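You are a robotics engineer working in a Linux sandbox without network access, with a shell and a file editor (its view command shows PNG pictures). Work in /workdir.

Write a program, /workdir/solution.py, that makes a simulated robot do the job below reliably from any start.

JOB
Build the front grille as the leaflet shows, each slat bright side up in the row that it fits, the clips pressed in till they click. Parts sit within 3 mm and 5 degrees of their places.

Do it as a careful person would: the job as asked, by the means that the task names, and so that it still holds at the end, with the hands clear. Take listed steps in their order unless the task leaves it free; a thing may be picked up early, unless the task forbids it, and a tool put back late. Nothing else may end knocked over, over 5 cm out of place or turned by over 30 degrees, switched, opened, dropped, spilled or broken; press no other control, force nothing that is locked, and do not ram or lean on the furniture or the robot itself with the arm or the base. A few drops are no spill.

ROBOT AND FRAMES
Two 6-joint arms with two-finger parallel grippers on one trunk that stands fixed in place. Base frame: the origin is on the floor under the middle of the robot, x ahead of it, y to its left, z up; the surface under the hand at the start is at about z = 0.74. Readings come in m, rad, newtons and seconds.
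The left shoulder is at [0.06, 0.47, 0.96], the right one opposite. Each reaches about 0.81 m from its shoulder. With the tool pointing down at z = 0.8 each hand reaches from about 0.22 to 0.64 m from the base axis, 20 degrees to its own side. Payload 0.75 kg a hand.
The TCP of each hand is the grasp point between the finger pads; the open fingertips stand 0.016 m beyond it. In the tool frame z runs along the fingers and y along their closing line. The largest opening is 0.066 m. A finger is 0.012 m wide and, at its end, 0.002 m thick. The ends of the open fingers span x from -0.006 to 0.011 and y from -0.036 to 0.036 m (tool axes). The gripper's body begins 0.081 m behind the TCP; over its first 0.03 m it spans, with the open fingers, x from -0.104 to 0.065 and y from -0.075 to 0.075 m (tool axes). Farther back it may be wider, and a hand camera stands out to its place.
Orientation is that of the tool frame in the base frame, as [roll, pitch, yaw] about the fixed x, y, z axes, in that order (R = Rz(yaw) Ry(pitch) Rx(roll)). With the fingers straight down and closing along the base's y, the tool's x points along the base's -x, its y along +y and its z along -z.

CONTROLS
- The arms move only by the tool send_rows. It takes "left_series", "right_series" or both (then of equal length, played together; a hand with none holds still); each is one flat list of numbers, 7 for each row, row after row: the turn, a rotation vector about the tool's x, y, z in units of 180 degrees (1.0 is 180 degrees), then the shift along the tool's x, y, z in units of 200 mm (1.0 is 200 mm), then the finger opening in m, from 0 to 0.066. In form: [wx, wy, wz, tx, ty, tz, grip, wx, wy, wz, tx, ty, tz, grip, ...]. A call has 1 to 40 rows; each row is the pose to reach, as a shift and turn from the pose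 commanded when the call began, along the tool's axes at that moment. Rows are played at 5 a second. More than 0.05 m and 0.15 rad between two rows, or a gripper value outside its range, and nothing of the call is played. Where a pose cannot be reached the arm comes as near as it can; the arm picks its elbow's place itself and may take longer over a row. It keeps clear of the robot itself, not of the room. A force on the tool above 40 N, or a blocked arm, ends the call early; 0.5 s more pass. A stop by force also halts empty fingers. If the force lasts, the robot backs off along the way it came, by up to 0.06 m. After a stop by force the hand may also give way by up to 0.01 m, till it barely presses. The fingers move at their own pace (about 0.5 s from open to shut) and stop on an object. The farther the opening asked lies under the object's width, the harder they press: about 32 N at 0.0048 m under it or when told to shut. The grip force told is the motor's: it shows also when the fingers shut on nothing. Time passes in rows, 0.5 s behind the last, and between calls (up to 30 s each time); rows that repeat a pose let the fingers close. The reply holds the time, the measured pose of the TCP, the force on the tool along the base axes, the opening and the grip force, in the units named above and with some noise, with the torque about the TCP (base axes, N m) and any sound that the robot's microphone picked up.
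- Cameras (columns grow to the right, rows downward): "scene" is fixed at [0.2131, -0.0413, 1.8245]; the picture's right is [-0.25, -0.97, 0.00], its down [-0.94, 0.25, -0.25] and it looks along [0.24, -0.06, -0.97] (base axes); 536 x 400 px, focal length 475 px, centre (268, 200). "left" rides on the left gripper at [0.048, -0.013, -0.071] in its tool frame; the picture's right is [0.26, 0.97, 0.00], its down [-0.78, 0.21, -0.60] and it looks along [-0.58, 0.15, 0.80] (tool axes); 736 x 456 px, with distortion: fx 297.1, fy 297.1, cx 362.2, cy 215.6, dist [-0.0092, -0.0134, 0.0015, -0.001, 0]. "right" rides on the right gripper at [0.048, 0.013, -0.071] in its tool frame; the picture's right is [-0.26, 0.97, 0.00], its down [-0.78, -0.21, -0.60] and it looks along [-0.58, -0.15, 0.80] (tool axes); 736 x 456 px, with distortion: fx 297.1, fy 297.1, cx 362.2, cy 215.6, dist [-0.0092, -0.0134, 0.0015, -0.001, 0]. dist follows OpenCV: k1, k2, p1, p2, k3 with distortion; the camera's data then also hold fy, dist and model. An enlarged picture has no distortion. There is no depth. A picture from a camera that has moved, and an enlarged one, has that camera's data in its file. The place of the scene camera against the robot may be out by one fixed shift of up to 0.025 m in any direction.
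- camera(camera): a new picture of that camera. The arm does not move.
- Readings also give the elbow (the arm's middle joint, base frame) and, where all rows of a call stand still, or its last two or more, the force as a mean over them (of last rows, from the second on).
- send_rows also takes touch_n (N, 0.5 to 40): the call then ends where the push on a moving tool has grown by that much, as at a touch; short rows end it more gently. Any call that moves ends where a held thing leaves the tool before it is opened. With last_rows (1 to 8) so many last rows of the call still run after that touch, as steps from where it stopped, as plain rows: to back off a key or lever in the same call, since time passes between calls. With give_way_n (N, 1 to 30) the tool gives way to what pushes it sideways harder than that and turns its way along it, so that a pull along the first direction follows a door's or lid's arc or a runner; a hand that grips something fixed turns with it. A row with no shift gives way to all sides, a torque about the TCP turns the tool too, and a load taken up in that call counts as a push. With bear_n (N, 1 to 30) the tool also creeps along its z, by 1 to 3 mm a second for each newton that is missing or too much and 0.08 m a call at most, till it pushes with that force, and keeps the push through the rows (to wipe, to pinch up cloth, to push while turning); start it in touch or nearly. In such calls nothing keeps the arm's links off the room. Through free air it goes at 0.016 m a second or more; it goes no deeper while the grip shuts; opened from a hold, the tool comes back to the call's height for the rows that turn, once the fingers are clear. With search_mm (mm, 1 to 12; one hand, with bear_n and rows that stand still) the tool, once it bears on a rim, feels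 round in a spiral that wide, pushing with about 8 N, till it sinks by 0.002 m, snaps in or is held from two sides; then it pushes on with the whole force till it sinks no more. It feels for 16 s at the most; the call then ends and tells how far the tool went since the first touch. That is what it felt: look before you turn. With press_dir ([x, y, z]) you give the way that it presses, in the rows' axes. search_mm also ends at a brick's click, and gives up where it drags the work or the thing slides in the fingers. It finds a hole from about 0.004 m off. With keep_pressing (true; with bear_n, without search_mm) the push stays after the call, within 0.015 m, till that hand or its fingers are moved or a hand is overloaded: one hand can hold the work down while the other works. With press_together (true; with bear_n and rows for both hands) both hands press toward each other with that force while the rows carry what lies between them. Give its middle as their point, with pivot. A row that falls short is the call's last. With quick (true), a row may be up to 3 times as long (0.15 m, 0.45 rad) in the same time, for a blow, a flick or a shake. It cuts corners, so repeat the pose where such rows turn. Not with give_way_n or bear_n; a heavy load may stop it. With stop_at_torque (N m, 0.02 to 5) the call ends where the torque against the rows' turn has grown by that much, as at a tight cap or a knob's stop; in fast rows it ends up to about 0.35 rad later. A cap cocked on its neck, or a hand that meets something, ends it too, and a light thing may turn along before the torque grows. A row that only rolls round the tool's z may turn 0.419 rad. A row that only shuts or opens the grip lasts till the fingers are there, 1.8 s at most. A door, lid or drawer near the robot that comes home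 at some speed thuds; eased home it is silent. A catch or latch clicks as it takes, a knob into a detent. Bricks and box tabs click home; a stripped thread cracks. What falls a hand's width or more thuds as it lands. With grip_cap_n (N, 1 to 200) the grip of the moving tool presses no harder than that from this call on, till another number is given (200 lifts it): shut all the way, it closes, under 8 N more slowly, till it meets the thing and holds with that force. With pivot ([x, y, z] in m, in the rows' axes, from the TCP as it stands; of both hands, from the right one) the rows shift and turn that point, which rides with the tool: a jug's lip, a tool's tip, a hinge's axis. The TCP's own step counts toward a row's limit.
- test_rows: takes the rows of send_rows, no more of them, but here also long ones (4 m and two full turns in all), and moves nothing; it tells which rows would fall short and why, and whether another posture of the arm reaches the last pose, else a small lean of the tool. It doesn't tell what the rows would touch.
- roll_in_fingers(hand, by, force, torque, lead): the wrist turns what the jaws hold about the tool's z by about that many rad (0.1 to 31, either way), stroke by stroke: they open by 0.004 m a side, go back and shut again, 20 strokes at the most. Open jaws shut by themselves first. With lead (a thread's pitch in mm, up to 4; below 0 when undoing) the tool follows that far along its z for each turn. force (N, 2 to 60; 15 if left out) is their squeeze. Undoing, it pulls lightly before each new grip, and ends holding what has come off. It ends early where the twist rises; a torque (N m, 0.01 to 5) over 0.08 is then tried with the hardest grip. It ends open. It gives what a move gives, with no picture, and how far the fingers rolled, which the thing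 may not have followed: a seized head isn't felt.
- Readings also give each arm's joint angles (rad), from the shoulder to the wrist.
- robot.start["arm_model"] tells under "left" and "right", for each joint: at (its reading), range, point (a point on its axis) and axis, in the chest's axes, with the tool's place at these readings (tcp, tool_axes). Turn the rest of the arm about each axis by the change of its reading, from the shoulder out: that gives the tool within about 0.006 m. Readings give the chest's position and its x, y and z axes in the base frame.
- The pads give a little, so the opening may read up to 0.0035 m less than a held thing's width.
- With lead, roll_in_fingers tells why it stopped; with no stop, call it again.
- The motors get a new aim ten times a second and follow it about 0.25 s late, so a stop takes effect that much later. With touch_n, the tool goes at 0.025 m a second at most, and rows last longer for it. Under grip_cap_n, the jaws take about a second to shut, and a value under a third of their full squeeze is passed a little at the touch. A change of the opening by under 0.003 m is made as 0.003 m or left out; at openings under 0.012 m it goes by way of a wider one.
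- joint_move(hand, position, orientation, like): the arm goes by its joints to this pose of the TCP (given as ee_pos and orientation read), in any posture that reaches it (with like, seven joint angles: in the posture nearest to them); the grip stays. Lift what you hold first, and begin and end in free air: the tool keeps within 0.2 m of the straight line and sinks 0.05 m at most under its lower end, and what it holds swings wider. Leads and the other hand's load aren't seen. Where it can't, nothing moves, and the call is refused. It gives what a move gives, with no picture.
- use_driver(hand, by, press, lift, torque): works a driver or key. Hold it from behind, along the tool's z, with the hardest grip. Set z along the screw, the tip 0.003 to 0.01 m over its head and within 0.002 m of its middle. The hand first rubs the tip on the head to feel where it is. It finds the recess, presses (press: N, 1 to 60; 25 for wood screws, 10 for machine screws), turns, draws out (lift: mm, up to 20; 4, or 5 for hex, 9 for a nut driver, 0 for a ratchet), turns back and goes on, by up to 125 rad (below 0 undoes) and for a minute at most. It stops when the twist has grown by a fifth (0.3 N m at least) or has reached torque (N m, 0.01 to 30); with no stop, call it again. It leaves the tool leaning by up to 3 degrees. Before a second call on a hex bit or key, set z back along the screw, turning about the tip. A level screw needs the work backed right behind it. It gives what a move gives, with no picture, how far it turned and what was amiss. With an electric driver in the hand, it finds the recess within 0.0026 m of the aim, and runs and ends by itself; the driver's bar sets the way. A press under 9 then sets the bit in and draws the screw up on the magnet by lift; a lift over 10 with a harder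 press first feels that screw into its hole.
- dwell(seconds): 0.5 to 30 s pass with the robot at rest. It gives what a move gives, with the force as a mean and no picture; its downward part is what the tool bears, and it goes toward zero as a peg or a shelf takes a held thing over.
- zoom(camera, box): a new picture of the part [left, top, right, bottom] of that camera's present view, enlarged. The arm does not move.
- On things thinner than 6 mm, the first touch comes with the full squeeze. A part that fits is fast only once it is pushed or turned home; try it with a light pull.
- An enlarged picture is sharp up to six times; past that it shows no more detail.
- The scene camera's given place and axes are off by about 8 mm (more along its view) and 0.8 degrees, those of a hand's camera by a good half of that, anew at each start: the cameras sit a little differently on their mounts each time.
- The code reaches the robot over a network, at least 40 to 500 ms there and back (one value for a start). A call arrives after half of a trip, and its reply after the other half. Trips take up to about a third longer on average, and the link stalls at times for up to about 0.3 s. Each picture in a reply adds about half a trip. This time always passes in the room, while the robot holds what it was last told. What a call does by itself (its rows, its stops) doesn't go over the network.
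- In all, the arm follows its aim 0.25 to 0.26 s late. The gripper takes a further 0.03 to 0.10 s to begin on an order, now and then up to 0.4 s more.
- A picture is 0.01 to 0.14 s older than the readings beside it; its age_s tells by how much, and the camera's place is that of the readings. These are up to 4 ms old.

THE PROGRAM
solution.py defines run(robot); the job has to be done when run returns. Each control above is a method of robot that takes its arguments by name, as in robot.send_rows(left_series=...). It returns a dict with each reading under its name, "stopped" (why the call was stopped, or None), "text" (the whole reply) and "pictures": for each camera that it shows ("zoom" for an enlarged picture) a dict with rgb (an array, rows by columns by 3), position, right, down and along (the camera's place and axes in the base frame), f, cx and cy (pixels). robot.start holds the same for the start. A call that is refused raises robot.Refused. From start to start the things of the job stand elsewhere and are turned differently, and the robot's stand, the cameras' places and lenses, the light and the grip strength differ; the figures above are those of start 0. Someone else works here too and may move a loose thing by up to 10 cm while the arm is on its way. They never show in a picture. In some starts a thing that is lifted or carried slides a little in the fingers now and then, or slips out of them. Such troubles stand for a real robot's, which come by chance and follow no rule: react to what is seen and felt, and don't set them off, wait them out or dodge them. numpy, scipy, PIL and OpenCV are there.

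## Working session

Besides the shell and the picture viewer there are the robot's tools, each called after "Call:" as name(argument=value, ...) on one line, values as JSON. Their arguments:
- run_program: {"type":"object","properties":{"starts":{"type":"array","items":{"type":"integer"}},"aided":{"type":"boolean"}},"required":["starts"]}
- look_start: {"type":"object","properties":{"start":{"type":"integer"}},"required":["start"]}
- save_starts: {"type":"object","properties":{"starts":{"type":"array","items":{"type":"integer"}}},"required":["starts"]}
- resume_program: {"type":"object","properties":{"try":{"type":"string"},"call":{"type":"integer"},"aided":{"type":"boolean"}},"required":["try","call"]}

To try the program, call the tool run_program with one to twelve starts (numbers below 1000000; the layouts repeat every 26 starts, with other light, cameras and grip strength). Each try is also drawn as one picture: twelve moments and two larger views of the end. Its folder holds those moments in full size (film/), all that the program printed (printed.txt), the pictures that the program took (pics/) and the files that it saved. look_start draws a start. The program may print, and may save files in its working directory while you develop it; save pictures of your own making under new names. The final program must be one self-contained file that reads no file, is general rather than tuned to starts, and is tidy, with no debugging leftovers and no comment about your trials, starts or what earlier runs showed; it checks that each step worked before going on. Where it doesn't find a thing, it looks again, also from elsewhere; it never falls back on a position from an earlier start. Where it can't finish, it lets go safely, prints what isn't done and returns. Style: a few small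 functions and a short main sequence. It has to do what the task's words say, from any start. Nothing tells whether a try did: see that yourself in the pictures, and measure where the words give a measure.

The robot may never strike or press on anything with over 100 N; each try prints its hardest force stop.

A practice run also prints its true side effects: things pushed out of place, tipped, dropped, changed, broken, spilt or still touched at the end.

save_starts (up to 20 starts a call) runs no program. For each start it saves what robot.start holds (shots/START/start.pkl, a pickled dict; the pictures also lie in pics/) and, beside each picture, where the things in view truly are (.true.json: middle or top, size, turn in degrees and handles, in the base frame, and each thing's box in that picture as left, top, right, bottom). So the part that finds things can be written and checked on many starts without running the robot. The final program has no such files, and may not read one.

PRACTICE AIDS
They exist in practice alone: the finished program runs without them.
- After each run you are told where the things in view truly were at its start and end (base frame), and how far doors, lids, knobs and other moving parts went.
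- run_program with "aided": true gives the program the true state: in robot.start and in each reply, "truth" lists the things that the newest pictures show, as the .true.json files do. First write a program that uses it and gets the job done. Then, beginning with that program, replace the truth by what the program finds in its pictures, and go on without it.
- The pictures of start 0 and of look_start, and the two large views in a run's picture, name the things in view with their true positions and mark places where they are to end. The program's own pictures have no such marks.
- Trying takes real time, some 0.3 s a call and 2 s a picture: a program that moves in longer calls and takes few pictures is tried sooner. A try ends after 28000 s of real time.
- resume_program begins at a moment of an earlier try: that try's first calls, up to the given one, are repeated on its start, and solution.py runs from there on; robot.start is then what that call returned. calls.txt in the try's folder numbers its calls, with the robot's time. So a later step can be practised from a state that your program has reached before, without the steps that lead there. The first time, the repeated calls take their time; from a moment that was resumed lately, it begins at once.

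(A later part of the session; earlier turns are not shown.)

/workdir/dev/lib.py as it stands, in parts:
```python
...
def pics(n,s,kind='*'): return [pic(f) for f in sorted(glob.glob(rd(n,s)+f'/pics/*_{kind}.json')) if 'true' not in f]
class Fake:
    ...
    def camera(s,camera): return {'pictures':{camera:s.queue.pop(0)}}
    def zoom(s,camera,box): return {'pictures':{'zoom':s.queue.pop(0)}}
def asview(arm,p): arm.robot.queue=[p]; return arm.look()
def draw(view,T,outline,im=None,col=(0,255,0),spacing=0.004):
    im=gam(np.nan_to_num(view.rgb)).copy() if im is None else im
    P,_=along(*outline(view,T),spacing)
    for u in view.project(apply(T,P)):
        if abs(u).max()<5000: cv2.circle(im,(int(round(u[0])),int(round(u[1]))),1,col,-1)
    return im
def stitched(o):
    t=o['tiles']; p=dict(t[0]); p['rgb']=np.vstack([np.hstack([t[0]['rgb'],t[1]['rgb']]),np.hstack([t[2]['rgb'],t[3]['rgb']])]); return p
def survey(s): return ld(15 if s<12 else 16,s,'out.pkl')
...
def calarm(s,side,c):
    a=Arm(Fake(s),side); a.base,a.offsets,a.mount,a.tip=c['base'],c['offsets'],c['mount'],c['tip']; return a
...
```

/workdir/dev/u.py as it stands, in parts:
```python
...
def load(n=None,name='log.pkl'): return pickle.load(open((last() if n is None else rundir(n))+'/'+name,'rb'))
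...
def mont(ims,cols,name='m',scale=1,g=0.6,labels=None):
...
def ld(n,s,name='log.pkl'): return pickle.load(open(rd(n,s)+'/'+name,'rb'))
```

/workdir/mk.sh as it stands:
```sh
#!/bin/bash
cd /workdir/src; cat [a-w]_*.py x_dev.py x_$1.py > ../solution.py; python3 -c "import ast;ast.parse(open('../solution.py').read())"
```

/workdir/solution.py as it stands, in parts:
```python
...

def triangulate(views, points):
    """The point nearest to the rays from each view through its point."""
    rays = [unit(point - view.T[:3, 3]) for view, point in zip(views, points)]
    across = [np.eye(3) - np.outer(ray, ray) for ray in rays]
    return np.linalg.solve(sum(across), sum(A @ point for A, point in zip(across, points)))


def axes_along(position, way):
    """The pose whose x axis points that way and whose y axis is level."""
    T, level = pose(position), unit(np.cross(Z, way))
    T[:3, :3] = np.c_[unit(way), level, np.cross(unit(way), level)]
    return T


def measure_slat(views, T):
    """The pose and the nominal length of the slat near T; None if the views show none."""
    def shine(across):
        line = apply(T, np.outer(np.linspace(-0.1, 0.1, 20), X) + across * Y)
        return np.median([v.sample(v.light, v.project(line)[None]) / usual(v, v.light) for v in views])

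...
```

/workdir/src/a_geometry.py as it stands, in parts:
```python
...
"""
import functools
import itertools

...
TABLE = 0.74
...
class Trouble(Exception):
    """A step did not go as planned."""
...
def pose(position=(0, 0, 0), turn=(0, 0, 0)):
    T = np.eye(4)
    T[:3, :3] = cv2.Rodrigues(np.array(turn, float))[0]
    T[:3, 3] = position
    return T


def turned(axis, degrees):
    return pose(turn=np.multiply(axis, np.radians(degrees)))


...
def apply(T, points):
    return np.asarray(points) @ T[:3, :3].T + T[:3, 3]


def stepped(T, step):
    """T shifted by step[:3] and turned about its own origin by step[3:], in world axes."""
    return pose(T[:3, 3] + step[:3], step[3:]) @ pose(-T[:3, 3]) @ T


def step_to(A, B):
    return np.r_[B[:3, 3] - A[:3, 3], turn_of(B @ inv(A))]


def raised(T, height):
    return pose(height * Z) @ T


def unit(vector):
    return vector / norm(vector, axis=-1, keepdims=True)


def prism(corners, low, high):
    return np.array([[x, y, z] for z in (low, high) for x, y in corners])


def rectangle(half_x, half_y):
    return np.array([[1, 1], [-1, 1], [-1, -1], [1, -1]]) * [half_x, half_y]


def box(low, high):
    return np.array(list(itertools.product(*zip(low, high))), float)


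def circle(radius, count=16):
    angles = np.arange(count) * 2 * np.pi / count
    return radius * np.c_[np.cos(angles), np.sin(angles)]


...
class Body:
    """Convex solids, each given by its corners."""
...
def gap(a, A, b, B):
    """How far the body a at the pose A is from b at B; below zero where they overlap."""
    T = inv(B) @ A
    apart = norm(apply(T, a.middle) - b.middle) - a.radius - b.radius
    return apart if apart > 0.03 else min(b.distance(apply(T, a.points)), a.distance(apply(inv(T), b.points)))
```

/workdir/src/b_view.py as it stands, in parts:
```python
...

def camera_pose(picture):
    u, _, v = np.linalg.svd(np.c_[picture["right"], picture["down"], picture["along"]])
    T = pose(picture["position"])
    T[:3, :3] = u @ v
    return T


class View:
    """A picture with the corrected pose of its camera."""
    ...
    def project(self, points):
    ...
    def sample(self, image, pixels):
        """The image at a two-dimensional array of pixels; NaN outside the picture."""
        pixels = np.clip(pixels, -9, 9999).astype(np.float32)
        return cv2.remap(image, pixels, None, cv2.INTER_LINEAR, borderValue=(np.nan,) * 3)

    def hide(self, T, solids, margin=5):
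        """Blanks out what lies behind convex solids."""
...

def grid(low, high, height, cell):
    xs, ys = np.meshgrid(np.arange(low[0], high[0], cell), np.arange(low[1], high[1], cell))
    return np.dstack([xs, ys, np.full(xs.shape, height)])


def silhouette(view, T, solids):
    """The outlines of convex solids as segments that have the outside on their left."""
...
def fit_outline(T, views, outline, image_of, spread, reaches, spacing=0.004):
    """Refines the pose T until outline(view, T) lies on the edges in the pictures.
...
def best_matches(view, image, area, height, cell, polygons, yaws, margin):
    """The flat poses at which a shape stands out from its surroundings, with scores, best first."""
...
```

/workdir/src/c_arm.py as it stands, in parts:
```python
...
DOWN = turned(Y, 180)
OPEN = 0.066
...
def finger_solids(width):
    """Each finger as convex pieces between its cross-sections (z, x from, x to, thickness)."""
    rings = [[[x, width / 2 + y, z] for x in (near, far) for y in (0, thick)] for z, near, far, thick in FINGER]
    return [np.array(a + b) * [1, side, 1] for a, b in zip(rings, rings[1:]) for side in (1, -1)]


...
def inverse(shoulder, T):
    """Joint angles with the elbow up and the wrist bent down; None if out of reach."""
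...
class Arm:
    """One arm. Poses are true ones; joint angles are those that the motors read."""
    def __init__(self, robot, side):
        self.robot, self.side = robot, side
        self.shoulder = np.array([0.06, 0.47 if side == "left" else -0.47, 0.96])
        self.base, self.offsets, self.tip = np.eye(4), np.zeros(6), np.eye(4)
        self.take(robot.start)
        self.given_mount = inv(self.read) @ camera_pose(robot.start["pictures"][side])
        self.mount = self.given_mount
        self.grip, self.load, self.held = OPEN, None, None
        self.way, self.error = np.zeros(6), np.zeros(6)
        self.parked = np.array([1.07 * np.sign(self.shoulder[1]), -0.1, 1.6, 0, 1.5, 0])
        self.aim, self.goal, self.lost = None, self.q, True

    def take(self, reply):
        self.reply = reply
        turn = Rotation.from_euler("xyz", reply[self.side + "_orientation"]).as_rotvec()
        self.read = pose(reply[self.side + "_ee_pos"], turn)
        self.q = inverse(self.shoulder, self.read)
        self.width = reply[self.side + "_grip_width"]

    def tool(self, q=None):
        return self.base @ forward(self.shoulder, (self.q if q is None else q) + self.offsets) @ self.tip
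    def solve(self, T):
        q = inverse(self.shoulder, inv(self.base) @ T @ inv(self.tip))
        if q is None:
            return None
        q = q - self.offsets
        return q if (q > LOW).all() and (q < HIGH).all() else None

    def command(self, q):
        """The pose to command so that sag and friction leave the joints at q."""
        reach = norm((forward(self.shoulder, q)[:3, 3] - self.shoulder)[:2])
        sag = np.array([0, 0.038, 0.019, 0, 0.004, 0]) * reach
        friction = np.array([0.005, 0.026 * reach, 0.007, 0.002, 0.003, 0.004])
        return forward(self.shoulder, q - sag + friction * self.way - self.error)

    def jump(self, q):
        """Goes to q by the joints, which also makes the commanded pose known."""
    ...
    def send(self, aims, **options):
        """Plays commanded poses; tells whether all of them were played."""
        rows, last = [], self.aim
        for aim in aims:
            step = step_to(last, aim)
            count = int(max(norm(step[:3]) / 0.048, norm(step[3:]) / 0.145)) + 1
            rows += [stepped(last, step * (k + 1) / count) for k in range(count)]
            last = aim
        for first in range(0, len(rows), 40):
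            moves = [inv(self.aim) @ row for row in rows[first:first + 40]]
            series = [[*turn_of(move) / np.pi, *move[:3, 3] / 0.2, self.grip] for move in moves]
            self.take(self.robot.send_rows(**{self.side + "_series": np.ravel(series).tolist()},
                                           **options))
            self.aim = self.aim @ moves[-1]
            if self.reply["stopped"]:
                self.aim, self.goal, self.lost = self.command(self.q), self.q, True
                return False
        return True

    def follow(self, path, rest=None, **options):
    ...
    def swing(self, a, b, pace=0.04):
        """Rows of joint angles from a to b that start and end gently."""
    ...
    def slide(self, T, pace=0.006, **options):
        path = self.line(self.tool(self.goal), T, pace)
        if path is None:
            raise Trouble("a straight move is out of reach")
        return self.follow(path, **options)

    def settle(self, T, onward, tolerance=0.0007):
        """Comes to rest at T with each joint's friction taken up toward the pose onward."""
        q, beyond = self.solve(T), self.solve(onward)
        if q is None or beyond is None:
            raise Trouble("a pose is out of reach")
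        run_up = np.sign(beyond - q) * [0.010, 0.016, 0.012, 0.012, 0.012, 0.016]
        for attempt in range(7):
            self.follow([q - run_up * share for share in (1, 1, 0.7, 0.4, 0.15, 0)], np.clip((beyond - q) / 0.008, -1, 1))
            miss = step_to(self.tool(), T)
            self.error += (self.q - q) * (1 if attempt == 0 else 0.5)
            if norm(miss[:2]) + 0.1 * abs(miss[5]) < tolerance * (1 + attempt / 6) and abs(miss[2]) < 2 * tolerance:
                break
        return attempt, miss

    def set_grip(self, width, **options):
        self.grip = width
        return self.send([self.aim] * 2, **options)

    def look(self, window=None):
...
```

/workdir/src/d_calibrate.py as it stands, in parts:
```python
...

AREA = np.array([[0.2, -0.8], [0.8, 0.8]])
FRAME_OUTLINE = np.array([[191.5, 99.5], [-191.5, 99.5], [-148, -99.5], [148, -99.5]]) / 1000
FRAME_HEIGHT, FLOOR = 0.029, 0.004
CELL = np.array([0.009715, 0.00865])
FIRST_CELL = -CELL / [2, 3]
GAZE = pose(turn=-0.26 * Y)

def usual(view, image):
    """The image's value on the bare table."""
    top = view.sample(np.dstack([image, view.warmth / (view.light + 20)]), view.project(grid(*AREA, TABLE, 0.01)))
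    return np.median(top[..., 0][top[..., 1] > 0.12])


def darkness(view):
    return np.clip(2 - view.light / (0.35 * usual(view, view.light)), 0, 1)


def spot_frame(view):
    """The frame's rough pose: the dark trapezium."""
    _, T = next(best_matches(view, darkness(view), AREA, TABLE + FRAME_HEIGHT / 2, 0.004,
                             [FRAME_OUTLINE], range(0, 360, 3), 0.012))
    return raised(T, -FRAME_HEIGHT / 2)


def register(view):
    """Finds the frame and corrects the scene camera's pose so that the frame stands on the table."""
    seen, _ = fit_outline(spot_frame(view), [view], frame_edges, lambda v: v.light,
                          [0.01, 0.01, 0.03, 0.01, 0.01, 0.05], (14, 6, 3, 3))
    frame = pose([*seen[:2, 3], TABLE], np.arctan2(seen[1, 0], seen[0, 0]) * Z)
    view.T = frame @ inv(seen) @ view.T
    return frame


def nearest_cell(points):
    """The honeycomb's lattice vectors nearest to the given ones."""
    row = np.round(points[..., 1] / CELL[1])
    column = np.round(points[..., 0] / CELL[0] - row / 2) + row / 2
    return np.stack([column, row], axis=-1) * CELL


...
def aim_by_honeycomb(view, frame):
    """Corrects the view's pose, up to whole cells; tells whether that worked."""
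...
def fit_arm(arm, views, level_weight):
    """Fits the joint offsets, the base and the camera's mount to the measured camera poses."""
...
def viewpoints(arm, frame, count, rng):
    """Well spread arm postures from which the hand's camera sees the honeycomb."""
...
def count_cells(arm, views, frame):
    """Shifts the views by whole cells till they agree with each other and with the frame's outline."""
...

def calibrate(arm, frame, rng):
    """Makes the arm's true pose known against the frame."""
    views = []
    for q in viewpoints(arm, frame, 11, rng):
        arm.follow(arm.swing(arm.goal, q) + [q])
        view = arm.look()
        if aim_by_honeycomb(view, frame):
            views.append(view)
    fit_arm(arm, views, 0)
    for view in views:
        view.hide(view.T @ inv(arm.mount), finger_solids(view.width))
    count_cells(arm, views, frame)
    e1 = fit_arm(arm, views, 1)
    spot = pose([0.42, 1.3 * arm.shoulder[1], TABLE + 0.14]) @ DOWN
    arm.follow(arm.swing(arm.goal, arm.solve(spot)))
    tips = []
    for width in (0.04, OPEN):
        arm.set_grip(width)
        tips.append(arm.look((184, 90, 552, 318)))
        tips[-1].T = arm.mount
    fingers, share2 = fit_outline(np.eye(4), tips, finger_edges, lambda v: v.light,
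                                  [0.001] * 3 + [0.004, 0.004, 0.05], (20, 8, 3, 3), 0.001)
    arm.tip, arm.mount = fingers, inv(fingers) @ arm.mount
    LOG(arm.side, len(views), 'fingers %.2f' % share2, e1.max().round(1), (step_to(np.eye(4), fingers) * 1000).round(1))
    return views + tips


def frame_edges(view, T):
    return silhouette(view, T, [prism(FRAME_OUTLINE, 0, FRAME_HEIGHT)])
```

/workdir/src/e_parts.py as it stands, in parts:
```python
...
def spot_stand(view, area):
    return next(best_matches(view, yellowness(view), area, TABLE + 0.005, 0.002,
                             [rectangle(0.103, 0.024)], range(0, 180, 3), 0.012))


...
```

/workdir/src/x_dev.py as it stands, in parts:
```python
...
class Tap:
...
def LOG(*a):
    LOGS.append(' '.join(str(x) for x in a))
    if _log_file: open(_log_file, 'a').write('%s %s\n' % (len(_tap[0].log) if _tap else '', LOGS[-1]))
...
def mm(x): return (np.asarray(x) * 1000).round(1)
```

```bash
cd /workdir/runs; grep -h -v travel 018_start5/log.txt | cut -c1-330; grep -h -v travel 018_start9/log.txt | cut -c1-130 | grep -v '^[^0-9]'
```

```text
33 right 11 fingers 0.99 1.6 [  0.5  -0.7   0.6  -0.7   0.4 -10.8]
39 surround 0.9652014652014652 [ 0.7  0.1 -0.7 -0.4 -3.1 -4.1]
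39 grasp (0, 0.085, 180)
43 settle 1 [-0.4 -0.3  0.1  0.3 -4.7 -1.3]
44 down [ 0.1 -0.5 -0.5  0.7 -0.7 -1. ]
45 closed [ 0.2 -0.4 -0.3  2.7 -0.8 -1. ] 19.4 33.0
46 lifted [  4.6  -0.4   3.1   1.6 -19.7  -0.7] 19.4 [-0.1, 0.5, -6.5] [-0.13, -0.11, -0.05]
47   truth in frame grille surround [329.4  92.2  54. ] 274.0 1 [0.784, 0.804]
55 settle 6 [-0.5 -0.7  1.1  0.8 -1.3  0.8] [  0.1   6.4   8.1  -4.  -12.7  -0.1] 19.4
56   truth in frame grille surround [-0.9 -1.1 51. ] 0.0 0 [0.783, 0.799]
58 in 0.01 [-1.1  0.6 12.9] [-1.2  1.1 -0.9] [-0.2, 0.5, 1.6]
59 in 0.003 [-0.2 -0.5  5. ] [-2.2 -2.9 -1.1] [-2.0, -0.9, 0.5]
60 in -0.002 [-0.4  0.2  2.7] [-1.1  1.1  0.9] [-2.4, -2.0, 2.5]
61 in -0.007 [-0.4  1.  -0.4] [0.9 1.  0.9] [-1.9, -1.8, 8.3]
65   truth in frame grille surround [ 0.  0. 32.] 0.0 0 [0.764, 0.779]
80 clip 0.19 [-84.3  -4.9   7.2] [ 80.7   3.4 996.7]
89 clip 0.55 [-28.9  -2.1  32.5] [ -4.3   9.9 999.9]
89 clip lean 20
96 settle 4 [-0.7 -0.1  0.5  0.5  2.  -1.2]
97 down [-0.9 -1.1 -3.4 -5.8  5.3 -5.4]
98 closed [-0.3 -0.5 -2.4 -4.   2.3 -0.7] 15.8 33.5
99 lifted [-0.1 -0.  -3.7  0.2 -2.2 -1.9] 15.8 [-0.7, -0.6, -5.2] [0.03, -0.09, -0.07]
104 settle 2 [ 0.8 -0.1 -0.  -0.9 -1.5 -0.4]
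105 in 0.022 [-0.7 -0.1 22.5] [1.0, 0.6, 2.1] None
106 in 0.014 [-1.   0.6 14.2] [1.7, 0.1, 2.4] None
107 in 0.008 [-1.1  0.7  8.5] [1.3, 0.6, 3.5] None
108 in 0.002 [-0.6  0.5  1.8] [0.4, 0.1, 2.5] None
109 in -0.004 [-0.5  0.9 -0.3] [5.6, 2.4, 9.5] None
113   truth in frame push clip [-104.   182.2   26. ] 4.0 0 [0.747, 0.784]
113   truth in frame push clip [-49.1 186.   26. ] 4.0 0 [0.747, 0.784]
113   truth in frame push clip [152.5  83.8  32. ] 211.0 0 [0.753, 0.791]
113   truth in frame push clip [135.9 163.9   7. ] 140.0 77 [0.732, 0.762]
116 press 0.005 [-0.1  0.4  5.4] [-2.0, 0.2, 2.7] [] False
117 press -0.005 [1.3 0.7 2.6] [-3.9, -1.8, 10.6] [] False
118 press -0.015 [2.5 1.2 1.2] [-3.1, -1.6, 19.6] ['heard'] False
119 press -0.025 [2.8 1.4 0.8] [-1.3, -1.0, 29.3] [] False
120 STOP send_rows stopped in row 4 (right hand): the force on the tool passed its limit at 40 N (the readings are from after the stop); the commanded pose is now the measured one
120 press -0.035 [3.8 0.9 0.8] [-0.5, 0.5, -0.9] [] False
120  [0.0001, -0.0001, 0.96]
chest axes: [[1.0, 0.0001, -0.0001], [-0.0001, 1.0, 0.0], [0.0001, 0.0, 1.0]]
stops so far: 1, the hardest at 40 N
stopped in row 4 (right hand): the force on the tool passed its limit at 40 N (the readings are from after the stop); the commanded pose is now the measured one
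122   truth in frame push clip [-104.   182.2   26. ] 4.0 0 [0.747, 0.784]
122   truth in frame push clip [-49.1 186.   26. ] 4.0 0 [0.747, 0.784]
122   truth in frame push clip [152.5  83.8  31. ] 211.0 0 [0.752, 0.79]
122   truth in frame push clip [135.9 163.9   7. ] 140.0 77 [0.732, 0.762]
34 right 11 fingers 1.00 1.9 [-0.5  0.8  0.4 -0.5 -0.  -3.6]
40 surround 0.9616858237547893 [-0.6 -0.  -0.3 -3.1 -1.4 20.1]
40 grasp (0, -0.085, 0)
43 settle 0 [-0.3 -0.4  0.8 -2.6  4.1  1.4]
44 down [ 0.8  0.9  1.2  5.  -2.7 -2.2]
45 closed [ 1.   1.   1.4  1.6 -6.4 -0.3] 19.4 33.4
46 lifted [  1.8   1.6   2.8   6.2 -10.8  -2. ] 19.4 [-0.7, -0.1, -6.7] [0.23, -0.07, -0.02]
47   truth in frame grille surround [361.3 101.3  56. ] 266.0 0 [0.788, 0.805]
55 settle 5 [-0.3 -0.2 -0.5 -0.2 -2.7 -1.2] [ 0.9  7.8  1.5  1.1 -4.2 -1.7] 19.4
56   truth in frame grille surround [ 0. -1. 43.] 0.0 2 [0.772, 0.795]
58 in 0.01 [-0.4  0.5 12.4] [-0.5  0.9 -1.6] [0.3, 1.5, 1.8]
59 in 0.003 [-0.2  0.8  6.8] [ 1.8 -0.2 -1.1] [-0.6, -0.1, 2.3]
60 in -0.002 [-0.1  0.9  5.1] [3.9 0.7 0.6] [0.2, -1.4, 9.1]
61 in -0.007 [-0.1  0.9  5.1] [ 3.9  2.6 -1.5] [-0.6, -2.8, 16.3]
65   truth in frame grille surround [-0.  0. 32.] 0.0 0 [0.764, 0.779]
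80 clip 0.54 [-81.8  -0.4  32.3] [  -5.5    5.3 1000. ]
90 clip 0.46 [-26.3   0.   32.5] [  0.7 -52.4 998.6]
90 clip lean 10
95 settle 1 [ 0.6 -0.4  0.7  1.1  3.2 -0.5]
96 down [-0.4 -1.3 -2.3 -2.1  5.5 -3.5]
97 closed [-0.1 -0.5 -1.3  2.8  0.2 -0.5] 16.3 32.5
98 lifted [ 0.6 -0.5 -1.5  3.7 -3.4 -3.9] 16.3 [1.4, 1.3, -3.1] [0.01, -0.14, -0.09]
105 settle 4 [-0.3 -0.  -0.4  2.2  5.7 -2. ]
106 in 0.022 [ 0.1 -1.2 22.1] [-2.7, -1.1, 2.4] None
107 in 0.014 [-0.4 -0.7 14.4] [-0.1, -0.9, 1.4] None
108 in 0.008 [-0.4 -0.4  8.1] [-1.2, 0.3, 2.3] None
109 in 0.002 [-0.5  0.   3. ] [0.0, 0.9, 2.4] None
110 in -0.004 [-0.4  0.1 -0.4] [1.7, 1.7, 7.4] None
114   truth in frame push clip [-95.  172.4   7. ] 59.0 77 [0.734, 0.76]
114   truth in frame push clip [ 17.8 185.3  26. ] -3.0 0 [0.747, 0.784]
114   truth in frame push clip [ 71.8 181.3  26. ] -3.0 0 [0.747, 0.784]
114   truth in frame push clip [151.5  85.7  32. ] 234.0 0 [0.753, 0.791]
117 press 0.005 [0.7 0.2 6.2] [1.3, 1.7, 1.3] [] False
118 press -0.005 [1.4 0.7 2.4] [-3.5, -3.7, 9.0] [] False
119 press -0.015 [1.7 0.6 1.2] [-7.6, -6.6, 18.6] ['heard'] False
120 press -0.025 [1.9 0.6 1.3] [-8.9, -7.8, 29.1] [] False
121 STOP send_rows stopped in row 4 (right hand): the force on the tool passed its limit at 41 N (the readings are from after the 
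121 press -0.035 [3.3 1.6 1. ] [4.7, 3.5, -0.9] [] False
121 ition: [0.0002, 0.0002, 0.9601]
123   truth in frame push clip [-95.  172.4   7. ] 59.0 77 [0.734, 0.76]
123   truth in frame push clip [ 17.8 185.3  26. ] -3.0 0 [0.747, 0.784]
123   truth in frame push clip [ 71.8 181.3  26. ] -3.0 0 [0.747, 0.784]
123   truth in frame push clip [151.5  85.7  31. ] 234.0 0 [0.752, 0.79]
123 clip lean 20
133 settle 6 [-0.   0.6  1.4  2.7 -1.2  2.5]
134 down [-0.5 -1.2 -2.5 -4.1 -0.6 -5. ]
135 closed [ -0.9  -1.3  -1.5 -11.9   2.4  -1.2] 16.3 33.0
136 lifted [-1.7 -0.8 -4.8 -5.1  0.5 -2.5] 16.3 [0.0, 0.5, -4.2] [0.08, -0.05, 0.02]
141 settle 2 [-0.6 -0.4 -0.8 -1.5  1.9 -0. ]
142 in 0.022 [-0.7 -0.2 23. ] [0.4, 0.9, 2.2] None
143 in 0.014 [-0.9 -0.  15. ] [1.1, 1.9, 2.3] None
144 in 0.008 [-0.3 -0.2  8.9] [-0.3, 0.5, 2.9] None
145 in 0.002 [-0.2 -0.4  3. ] [-0.3, 0.8, 2.8] None
146 in -0.004 [-0.4 -0.2  2.8] [-1.3, 1.4, 12.8] None
150   truth in frame push clip [-95.  172.4   7. ] 59.0 77 [0.734, 0.76]
150   truth in frame push clip [ 17.8 186.3  26. ] -3.0 0 [0.747, 0.784]
150   truth in frame push clip [114.5 -84.   32. ] 143.0 0 [0.753, 0.791]
150   truth in frame push clip [151.5  85.7  31. ] 234.0 0 [0.752, 0.79]
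155 press 0.005 [0.  0.2 6. ] [0.7, 1.4, 3.2] [] False
156 press -0.005 [0.3 0.9 3.2] [-0.3, -0.5, 12.5] [] False
157 press -0.015 [0.5 1.1 2. ] [-3.8, -5.6, 22.8] ['heard'] False
158 press -0.025 [0.7 1.2 2. ] [-6.1, -11.8, 35.8] [] False
159 STOP send_rows stopped in row 2 (right hand): the force on the tool passed its limit at 40 N (the readings are from after the 
159 press -0.035 [1.1 1.9 1.7] [0.9, 2.1, 0.5] [] False
159 est position: [0.0002, 0.0001, 0.9601]
161   truth in frame push clip [-95.  172.4   7. ] 59.0 77 [0.734, 0.76]
161   truth in frame push clip [ 17.8 186.3  26. ] -3.0 0 [0.747, 0.784]
161   truth in frame push clip [114.5 -85.   31. ] 143.0 0 [0.752, 0.79]
161   truth in frame push clip [151.5  85.7  31. ] 234.0 0 [0.752, 0.79]
```

```bash
cd /workdir/dev; cat > s8.py <<'E'
from lib import *
for s in (5,9):
    o=ld(18,s,'out.pkl'); log=o['log']
    print([(i+1,r['heard']) for i,(n,kw,r) in enumerate(log) if 'heard' in r])
f=Fake(9); arm=Arm(f,'right'); aim=None
for i,(n,kw,r) in enumerate(log):
    if n=='joint_move' and kw['hand']=='right':
        aim=pose(kw['position'],Rotation.from_euler('xyz',kw['orientation']).as_rotvec())
    elif n=='send_rows' and 'right_series' in kw:
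        row=np.array(kw['right_series'][-7:]); aim=aim@pose(row[3:6]*0.2,row[:3]*np.pi)
    else: continue
    q0=arm.q; arm.take(r); qc=inverse(arm.shoulder,aim)
    if 91<i<99: print(i+1,len(kw['right_series'])//7,arm.q.round(2),'moved',mm(arm.q-q0),'lag',mm(qc-arm.q),'cmd',mm(qc-qc0))
    qc0=qc
P=pics(18,9); k=[p for p in P if p['rgb'].shape[1]==736]
print(len(k))
mont([p['rgb'] for p in k[-12:][:1]+k[-12:][3:5]+k[-5:]][:8],2,'m',g=0.7)
E
python3 s8.py
```

```text
[(118, 'snap')]
[(119, 'snap'), (157, 'snap')]
93 1 [ 0.7   1.    0.69 -0.22  1.41 -1.88] moved [ 0.4 -0.7  1.5  0.  -1.  -1.4] lag [  6.9 -11.6 -17.5  -3.8   3.1  -5.9] cmd [-0.  0. -0.  0.  0. -0.]
94 8 [ 0.7   1.02  0.74 -0.22  1.33 -1.87] moved [  1.3  28.7  46.1  -0.3 -76.1  12.2] lag [ 0.5 -9.7 -8.6 -4.6  2.6  1.8] cmd [ -5.1  30.7  54.9  -1.1 -76.6  19.9]
95 8 [ 0.71  1.03  0.74 -0.22  1.33 -1.87] moved [ 3.5  2.6  5.2 -6.3 -2.8 -0.1] lag [ -1.6  -6.9 -16.7  -1.2   9.2  -1.7] cmd [ 1.4  5.3 -2.9 -3.   3.8 -3.6]
96 6 [ 0.71  1.05  0.75 -0.22  1.29 -1.87] moved [ -0.4  25.7   7.3  -0.6 -36.9   3. ] lag [ -2.4  -4.7 -12.5  -2.5   8.    1.3] cmd [ -1.2  27.9  11.5  -1.8 -38.1   6. ]
97 2 [ 0.71  1.06  0.74 -0.22  1.3  -1.87] moved [-0.5  6.  -9.1 -0.  10.6  0.8] lag [ -2.  -10.7  -3.4  -2.4  -2.6   0.5] cmd [-0.  0. -0.  0.  0. -0.]
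98 7 [ 0.71  1.    0.68 -0.22  1.42 -1.89] moved [  0.3 -55.5 -60.5   6.4 117.1 -24.1] lag [ -1.9 -43.3 -13.3  -0.3  -1.7  -2.9] cmd [  0.4 -88.1 -70.4   8.6 118.  -27.6]
26
```

View /workdir/tmp/m.png

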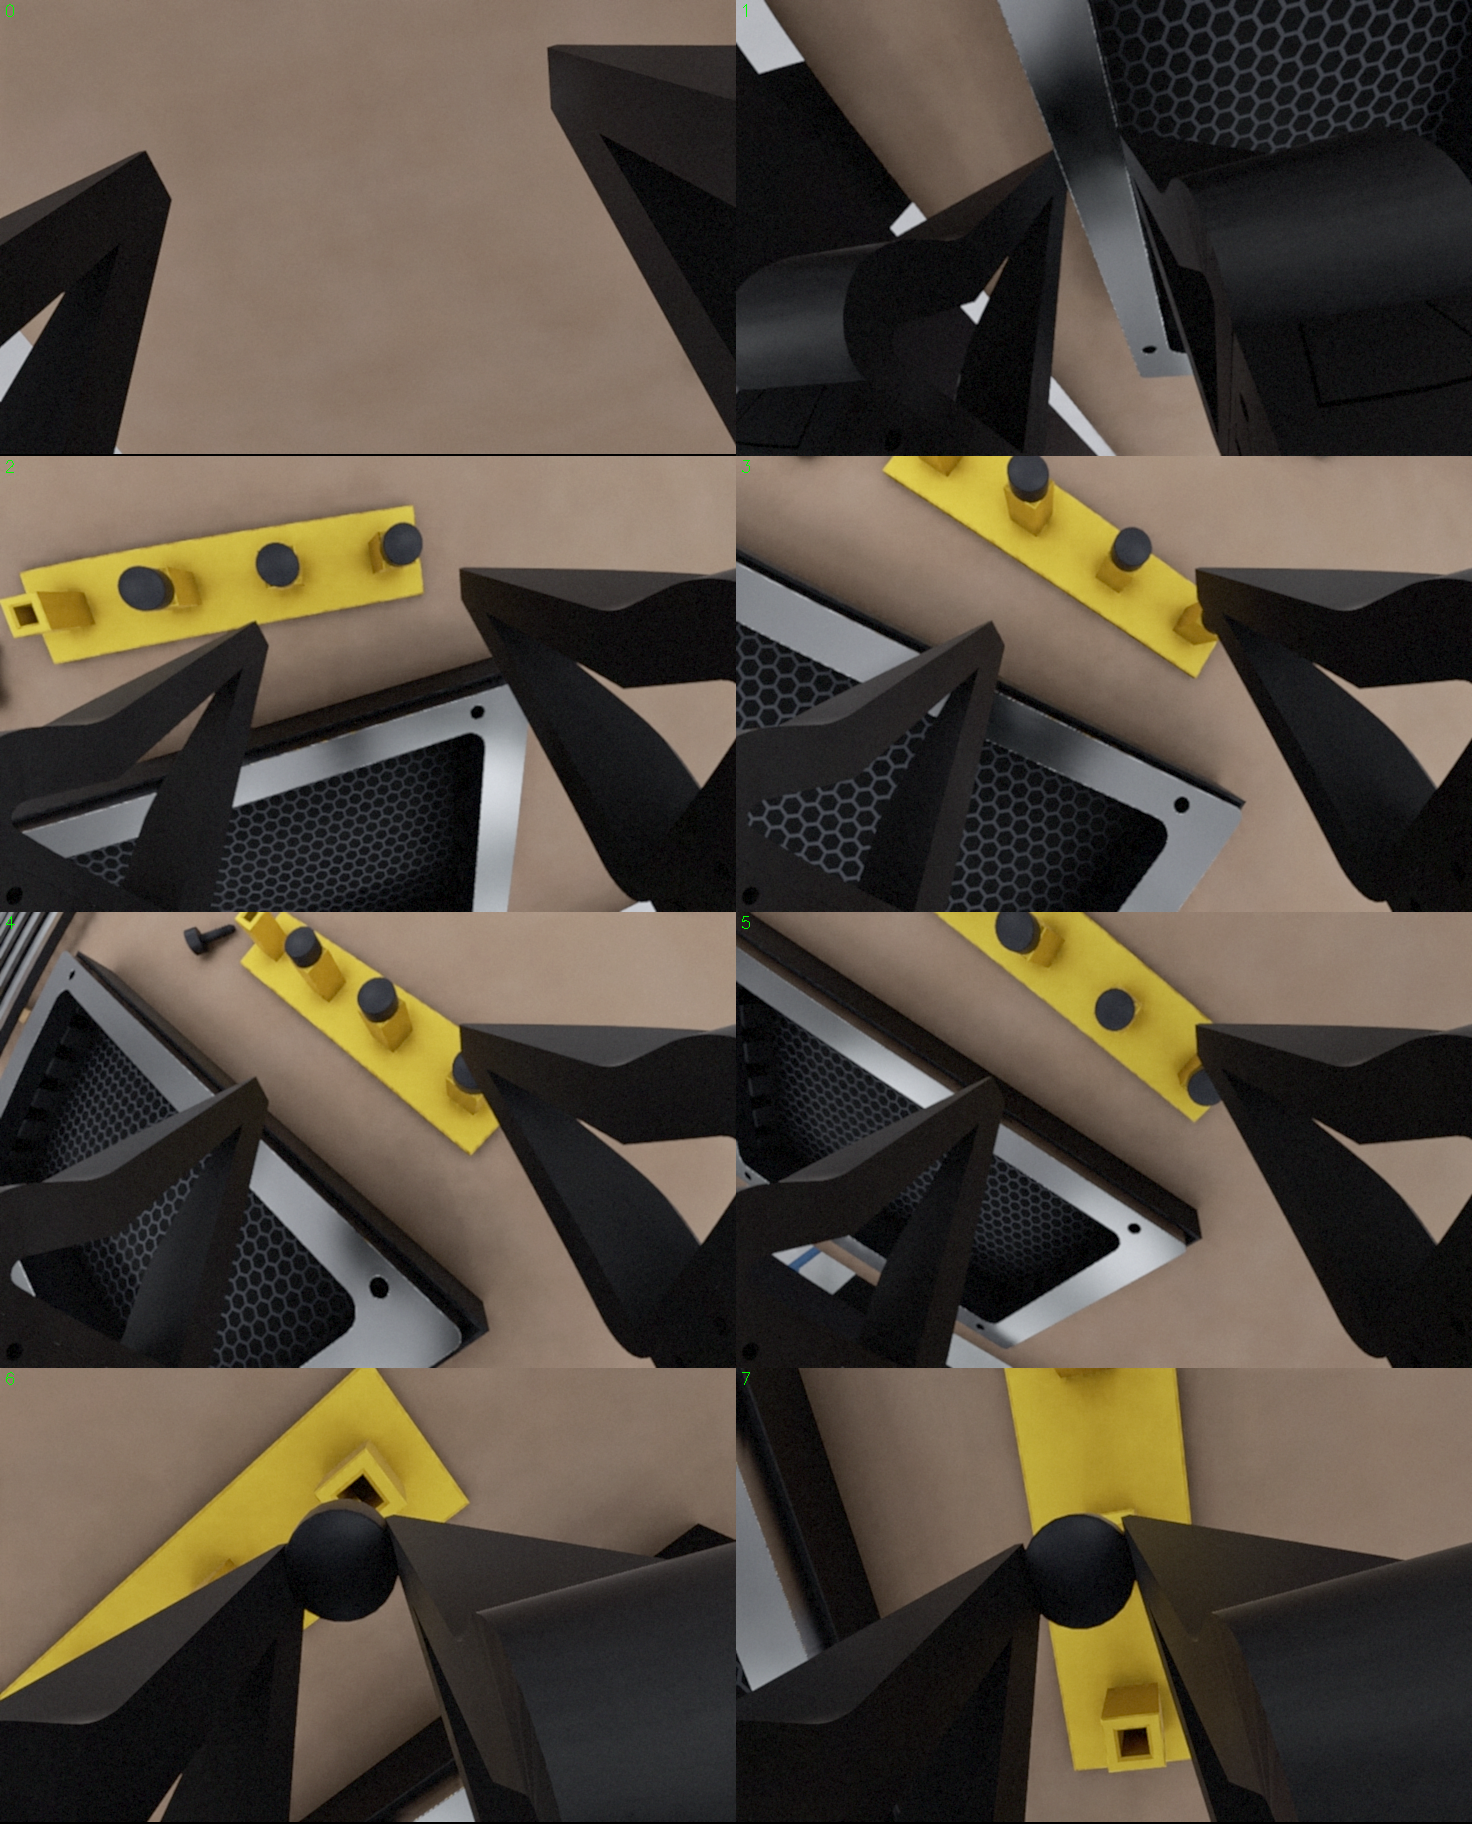

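```bash
cd /workdir/dev; python3 - <<'E'
from lib import *
seen={}
for s in range(26):
    for f in glob.glob(f'/workdir/shots/{s}/pics/*.true.json'):
        for t in json.load(open(f))['things']:
            if not any(k in t['name'] for k in('slat','clip','grille')) or 'box' in t['name'] or 'carton' in t['name']: seen.setdefault(t['name'],{})[s]=t
for k,v in seen.items():
    print(k,[(s,t['centre'][:2],t['yaw']) for s,t in v.items()][:9],list(v.values())[0]['size'])
o=ld(18,9,'out.pkl'); a=calarm(9,'right',o['cal']); P=pics(18,9,'right')
v=asview(a,P[15]); sc,S=spot_stand(v,AREA); print(sc)
ims=[]
for i in (14,15,16):
    v=asview(a,P[i])
    for z in (0,0.029): ims.append(np.nan_to_num(v.sample(v.rgb,v.project(apply(S,grid([-.115,-.035],[.115,.035],z,0.0004))))).astype('uint8'))
mont(ims,2,'m',g=0.7)
E
```

```text
leaflet [(4, [0.783, -0.084], -100.0), (17, [0.792, -0.129], -92.0)] [0.42, 0.193, 0.265]
0.8054841160774231
```

View /workdir/tmp/m.png

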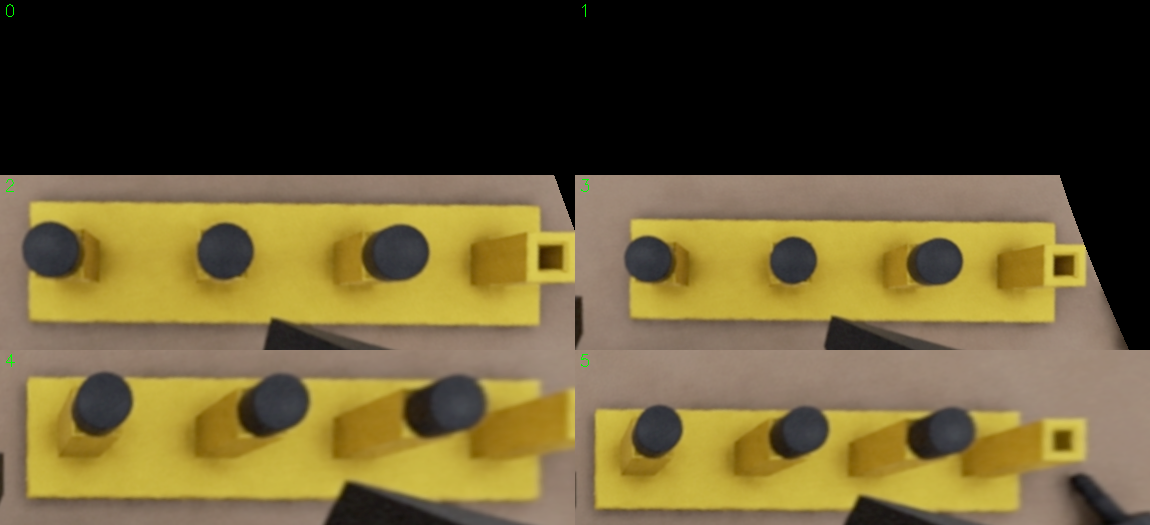

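```bash
cd /workdir; python3 - <<'E'
s=open('src/a_geometry.py').read()
s=s.replace("import functools\n","import collections\nimport functools\n")
s=s.replace('''def prism(''','''def axes_along(position, way):
    """The pose whose x axis points that way and whose y axis is level."""
    T, level = pose(position), unit(np.cross(Z, way))
    T[:3, :3] = np.c_[unit(way), level, np.cross(unit(way), level)]
    return T


def yaw_of(T):
    return np.arctan2(T[1, 0], T[0, 0])


def prism(''')
open('src/a_geometry.py','w').write(s)

s=open('src/b_view.py').read()
s=s.replace('''def grid(''','''def usual(view, image):
    """The image's value on the bare table."""
    top = view.sample(np.dstack([image, view.warmth / (view.light + 20)]), view.project(grid(*AREA, TABLE, 0.005)))
    return np.median(top[..., 0][top[..., 1] > 0.12])


def greyness(view):
    """One on metal, paper and black plastic; zero on the table."""
    return np.nan_to_num(np.clip(1.5 - 2 * view.warmth / usual(view, view.warmth), 0, 1))


def blackness(view):
    return np.clip(2.5 - 4 * view.rgb[..., 0] / usual(view, view.rgb[..., 0]), 0, 1)


def yellowness(view):
    return np.nan_to_num(view.warmth / (view.rgb[..., 0] + 20))


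def narrow(view, image, width):
    """The image without the things in it that are wider than width."""
    radius = int(width / 2 * view.f / (view.T[2, 3] - TABLE) * abs(view.T[2, 2]))
    return cv2.morphologyEx(image, cv2.MORPH_TOPHAT, np.ones((2 * radius + 1,) * 2))


def grid(''')
s=s.replace('''def camera_pose(''','''AREA = np.array([[0.2, -0.8], [0.8, 0.8]])


def camera_pose(''')
s+='''

def triangulate(views, points):
    """The point nearest to the rays from each view through its point."""
    rays = [unit(point - view.T[:3, 3]) for view, point in zip(views, points)]
    across = [np.eye(3) - np.outer(ray, ray) for ray in rays]
    return np.linalg.solve(sum(across), sum(A @ point for A, point in zip(across, points)))
'''
open('src/b_view.py','w').write(s)

s=open('src/d_calibrate.py').read()
s=s.replace("AREA = np.array([[0.2, -0.8], [0.8, 0.8]])\n","")
i=s.index('def usual'); j=s.index('def nearest_cell')
s=s[:i]+'''def frame_edges(view, T):
    return silhouette(view, T, [prism(FRAME_OUTLINE, 0, FRAME_HEIGHT)])


'''+s[j:]
s=s[:s.index('def calibrate')]+'''def watch_honeycomb(arm, frame):
    """Views of the honeycomb from many postures, each with its camera's pose worked out."""
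    views = []
    for q in viewpoints(arm, frame, 11, np.random.default_rng(0)):
        arm.follow(arm.swing(arm.goal, q) + [q])
        view = arm.look()
        if aim_by_honeycomb(view, frame):
            views.append(view)
    return views


def calibrate(arm, views, frame):
    """Makes the true pose of the arm's camera known against the frame."""
    fit_arm(arm, views, 0)
    for view in views:
        view.hide(view.T @ inv(arm.mount), finger_solids(view.width))
    count_cells(arm, views, frame)
    misses = fit_arm(arm, views, 1)
    LOG('calibrated', arm.side, len(views), misses.round(1))
    return np.median(misses) < 4


def find_fingers(arm):
    """Makes the fingers' true place known against the hand's camera."""
    spot = pose([0.42, 1.3 * arm.shoulder[1], TABLE + 0.14]) @ DOWN
    arm.follow(arm.swing(arm.goal, arm.solve(spot)))
    views = []
    for width in (0.04, OPEN):
        arm.set_grip(width)
        views.append(arm.look((184, 90, 552, 318)))
        views[-1].T = arm.mount
    fingers, share = fit_outline(np.eye(4), views, finger_edges, lambda view: view.light,
                                 [0.001] * 3 + [0.004, 0.004, 0.05], (20, 8, 3, 3), 0.001)
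    LOG('fingers', round(share, 2), mm(step_to(np.eye(4), fingers)))
    if share > 0.5:
        arm.tip, arm.mount = fingers, inv(fingers) @ arm.mount
'''
open('src/d_calibrate.py','w').write(s)

s=open('src/c_arm.py').read()
s=s.replace('''        self.width = reply[self.side + "_grip_width"]
''','''        self.width = reply[self.side + "_grip_width"]
        self.clicks += "snap" in str(reply.get("heard"))
''').replace("        self.take(robot.start)\n","        self.clicks = 0\n        self.take(robot.start)\n")
s=s.replace("self.aim, self.goal, self.lost = self.command(self.q), self.q, True","self.aim, self.goal, self.lost = self.read, self.q, True")
s=s.replace('''        return attempt, miss
''','''        LOG('settle', attempt, mm(miss))

    def make_good(self):
        """Takes up what the last move fell short by; returns what is still missing."""
        error = self.error
        for _ in range(3):
            miss = step_to(self.tool(), self.tool(self.goal))[:3]
            if norm(miss) < 0.0012:
                break
            self.error = self.error + 0.7 * (self.q - self.goal)
            self.follow([self.goal])
        self.error = error
        LOG('make good', mm(miss), mm(step_to(self.tool(), self.tool(self.goal))[:3]))
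        return norm(step_to(self.tool(), self.tool(self.goal))[:3])
''')
open('src/c_arm.py','w').write(s)
E
cat > src/e_parts.py <<'E'
# ---------------------------------------------------------------- finding things

SLAT_LENGTHS = [0.330, 0.318, 0.306, 0.294, 0.282]
SURROUND_OUTER = np.array([[186, 95], [-186, 95], [-145, -95], [145, -95]]) / 1000
SURROUND_INNER = np.array([[155, 75], [-155, 75], [-123, -75], [123, -75]]) / 1000
SURROUND_HEIGHT = 0.015
RAILS = [np.r_[SURROUND_OUTER[[k - 1, k]], SURROUND_INNER[[k, k - 1]]] for k in range(4)]
CLIP_SOLIDS = [prism(circle(0.009), 0, 0.01), prism(circle(0.003, 8), -0.026, 0)]
POSTS = 0.055 * np.outer([-1.5, -0.5, 0.5, 1.5], X)
STAND_SOLIDS = [prism(rectangle(0.103, 0.024), 0, 0.005)] + [prism(rectangle(0.0083, 0.0083), 0, 0.034) + p for p in POSTS]
REST_BARS = [rectangle(0.007, 0.095) + [x, 0] for x in (-0.085, 0.085)]
LEAFLET_SOLID = np.array([[x, y, z] for x, z in ((0, 0), (0.193, 0), (0.096, 0.265)) for y in (-0.21, 0.21)])


def spot(view, image, height, cell, polygons, yaws, area=AREA):
    """The score and the pose on the table of the best match for a shape at this height."""
    score, T = next(best_matches(view, image, area, TABLE + height, cell, polygons, yaws, 0.012))
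    return score, raised(T, -height)


def spot_frame(view, spread):
    _, T = spot(view, greyness(view), FRAME_HEIGHT / 2, 0.004, [FRAME_OUTLINE], range(0, 360, 3))
    return fit_outline(T, [view], frame_edges, lambda view: view.warmth + view.light / 2, spread, (14, 6, 3, 3))


def spot_stand(view):
    image = np.clip(4 * yellowness(view) - 1.6, 0, 1)
    score, T = spot(view, image, 0.005, 0.002, [STAND_SOLIDS[0][:4, :2]], range(0, 180, 3))
    return score, fit_outline(T, [view], lambda view, T: silhouette(view, T, STAND_SOLIDS), lambda view: -view.warmth,
                              [0.003, 0.003, 0, 0, 0, 0.03], (5, 3, 2), 0.002)[0]


def spot_rest(view):
    image = np.clip(np.nan_to_num(view.warmth) / usual(view, view.warmth) - 1, 0, 0.3) / 0.3
    return spot(view, image * (yellowness(view) < 0.55), 0.012, 0.002, REST_BARS, range(0, 180, 3))


def spot_leaflet(view):
    return spot(view, greyness(view), 0, 0.004, [rectangle(0.012, 0.21) + [0.012, 0]], range(-36, 37, 2),
                np.array([[0.6, -0.7], [0.86, 0.7]]))


def spot_surround(view):
    return spot(view, narrow(view, greyness(view), 0.07), SURROUND_HEIGHT, 0.004, RAILS, range(0, 360, 3))


def spot_slats(view, area=AREA):
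    """Rough poses and lengths of the grey bars in a view."""
    image, steps, found = narrow(view, greyness(view), 0.05), np.arange(-0.25, 0.25, 0.001), []
    for score, T in best_matches(view, image, area, TABLE + 0.024, 0.002, [rectangle(0.13, 0.004)],
                                 np.arange(0, 180, 1.5), 0.012):
        if score < 0.4:
            return found
        lines = apply(T, np.outer(steps, X) + 0.003 * np.outer([-1, 0, 1], Y)[:, None])
        bare = steps[~(view.sample(image, view.project(lines)).max(axis=0) > 0.5)]
        start, end = bare[bare < 0].max(initial=-1), bare[bare >= 0].min(initial=1)
        if 0.2 < end - start < 0.4:
            found.append((T @ pose((start + end) / 2 * X), end - start))


def spot_clips(view):
    """Rough places of small black things, the likeliest first."""
    image = narrow(view, np.nan_to_num(blackness(view), nan=1), 0.04)
    matches = best_matches(view, image, AREA, TABLE + 0.02, 0.002, [circle(0.007)], [0], 0.014)
    return [T[:3, 3] for score, T in itertools.islice(matches, 6) if score > 0.45]


def slat_end(view, T, width):
    """The end of a bar that runs along T's x axis, and how well it stands out."""
    def mean(x, y, long, wide):
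        blurred = cv2.blur(colour, (round(long / cell) | 1, round(wide / cell) | 1))
        return np.roll(blurred, (-round(y / cell), -round(x / cell)), (0, 1))[margin:-margin, margin:-margin]

    cell, margin = 0.0004, 34
    spots = apply(T, grid([0.1, -0.02], [0.2, 0.02], 0, cell))
    colour = view.sample(np.dstack([0.4 * view.light, view.warmth]), view.project(spots))
    colour = np.where(np.isnan(colour), np.nan_to_num(colour).mean(axis=(0, 1)), colour)
    inside = mean(-0.007, 0, 0.01, width - 0.001)
    left, right = (norm(inside - mean(-0.007, side * (width / 2 + 0.0012), 0.01, 0.002), axis=2) for side in (1, -1))
    edge = norm(mean(-0.0008, 0, 0.0012, width - 0.002) - mean(0.0008, 0, 0.0012, width - 0.002), axis=2)
    score = np.cbrt(left * right * edge)
    return spots[margin:-margin, margin:-margin].reshape(-1, 3)[score.argmax()], score.max()


def measure_slat(views, T):
    """The pose and the nominal length of the slat whose top is near T; None if the views show none."""
    def shine(across):
        line = apply(T, np.outer(np.linspace(-0.1, 0.1, 20), X) + across * Y)
        return np.median([view.sample(view.light, view.project(line)[None]) for view in views])

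    for _ in range(2):
        found = {width: [[slat_end(view, T @ turned(Z, way), width) for view in views] for way in (180, 0)]
                 for width in (0.01, 0.016)}
        scores = {width: np.array([[score for _, score in end] for end in ends]) for width, ends in found.items()}
        width = max(scores, key=lambda width: scores[width].sum())
        start, end = (triangulate(views, [point for point, _ in end]) for end in found[width])
        T, seen = axes_along((start + end) / 2, end - start), norm(end - start) + 0.004
    length = min(SLAT_LENGTHS, key=lambda length: abs(length - seen))
    eye = np.mean([view.T[:3, 3] for view in views], axis=0)
    roll = 0 if width == 0.01 else 90 * np.sign(shine(-0.006) - shine(0.006))
    LOG('slat', mm(seen), roll, round(shine(0)), scores[0.01].round().ravel(), scores[0.016].round().ravel(), mm(T[2, 3] - TABLE), mm(T[2, 0]))
    if abs(seen - length) > 0.004 or scores[width].min() < 5:
        return None
    T[:3, 3] = eye + (T[:3, 3] - eye) * length / seen
    return T @ pose((width - 0.026) / 2 * Z) @ turned(X, roll), length


def surround_edges(*_):
    outer, inner = (np.insert(corners, 2, SURROUND_HEIGHT, axis=1) for corners in (SURROUND_OUTER[::-1], SURROUND_INNER))
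    return np.r_[outer, inner], np.r_[np.roll(outer, -1, axis=0), np.roll(inner, -1, axis=0)]


def clip_edges(view, T):
    return silhouette(view, T, [CLIP_SOLIDS[0], CLIP_SOLIDS[1] * [1, 1, 0.8] - 0.005 * Z])


def measure_clips(views, near):
    """The poses of the clips around a point, the nearest first."""
    def black(points, radius):
        sizes = [1 + int(2 * radius * view.f / norm(view.T[:3, 3] - near)) for view in views]
        shades = np.nan_to_num([view.sample(cv2.blur(image, (size, size)), view.project(points))
                                for view, image, size in zip(views, images, sizes)])
        return (shades.min(axis=0) + shades.mean(axis=0)) / 2

    images = [np.nan_to_num(blackness(view), nan=0.4) for view in views]
    spots = np.vstack([grid(near[:2] - 0.045, near[:2] + 0.045, TABLE + z, 0.0015) for z in np.arange(0.008, 0.044, 0.002)])
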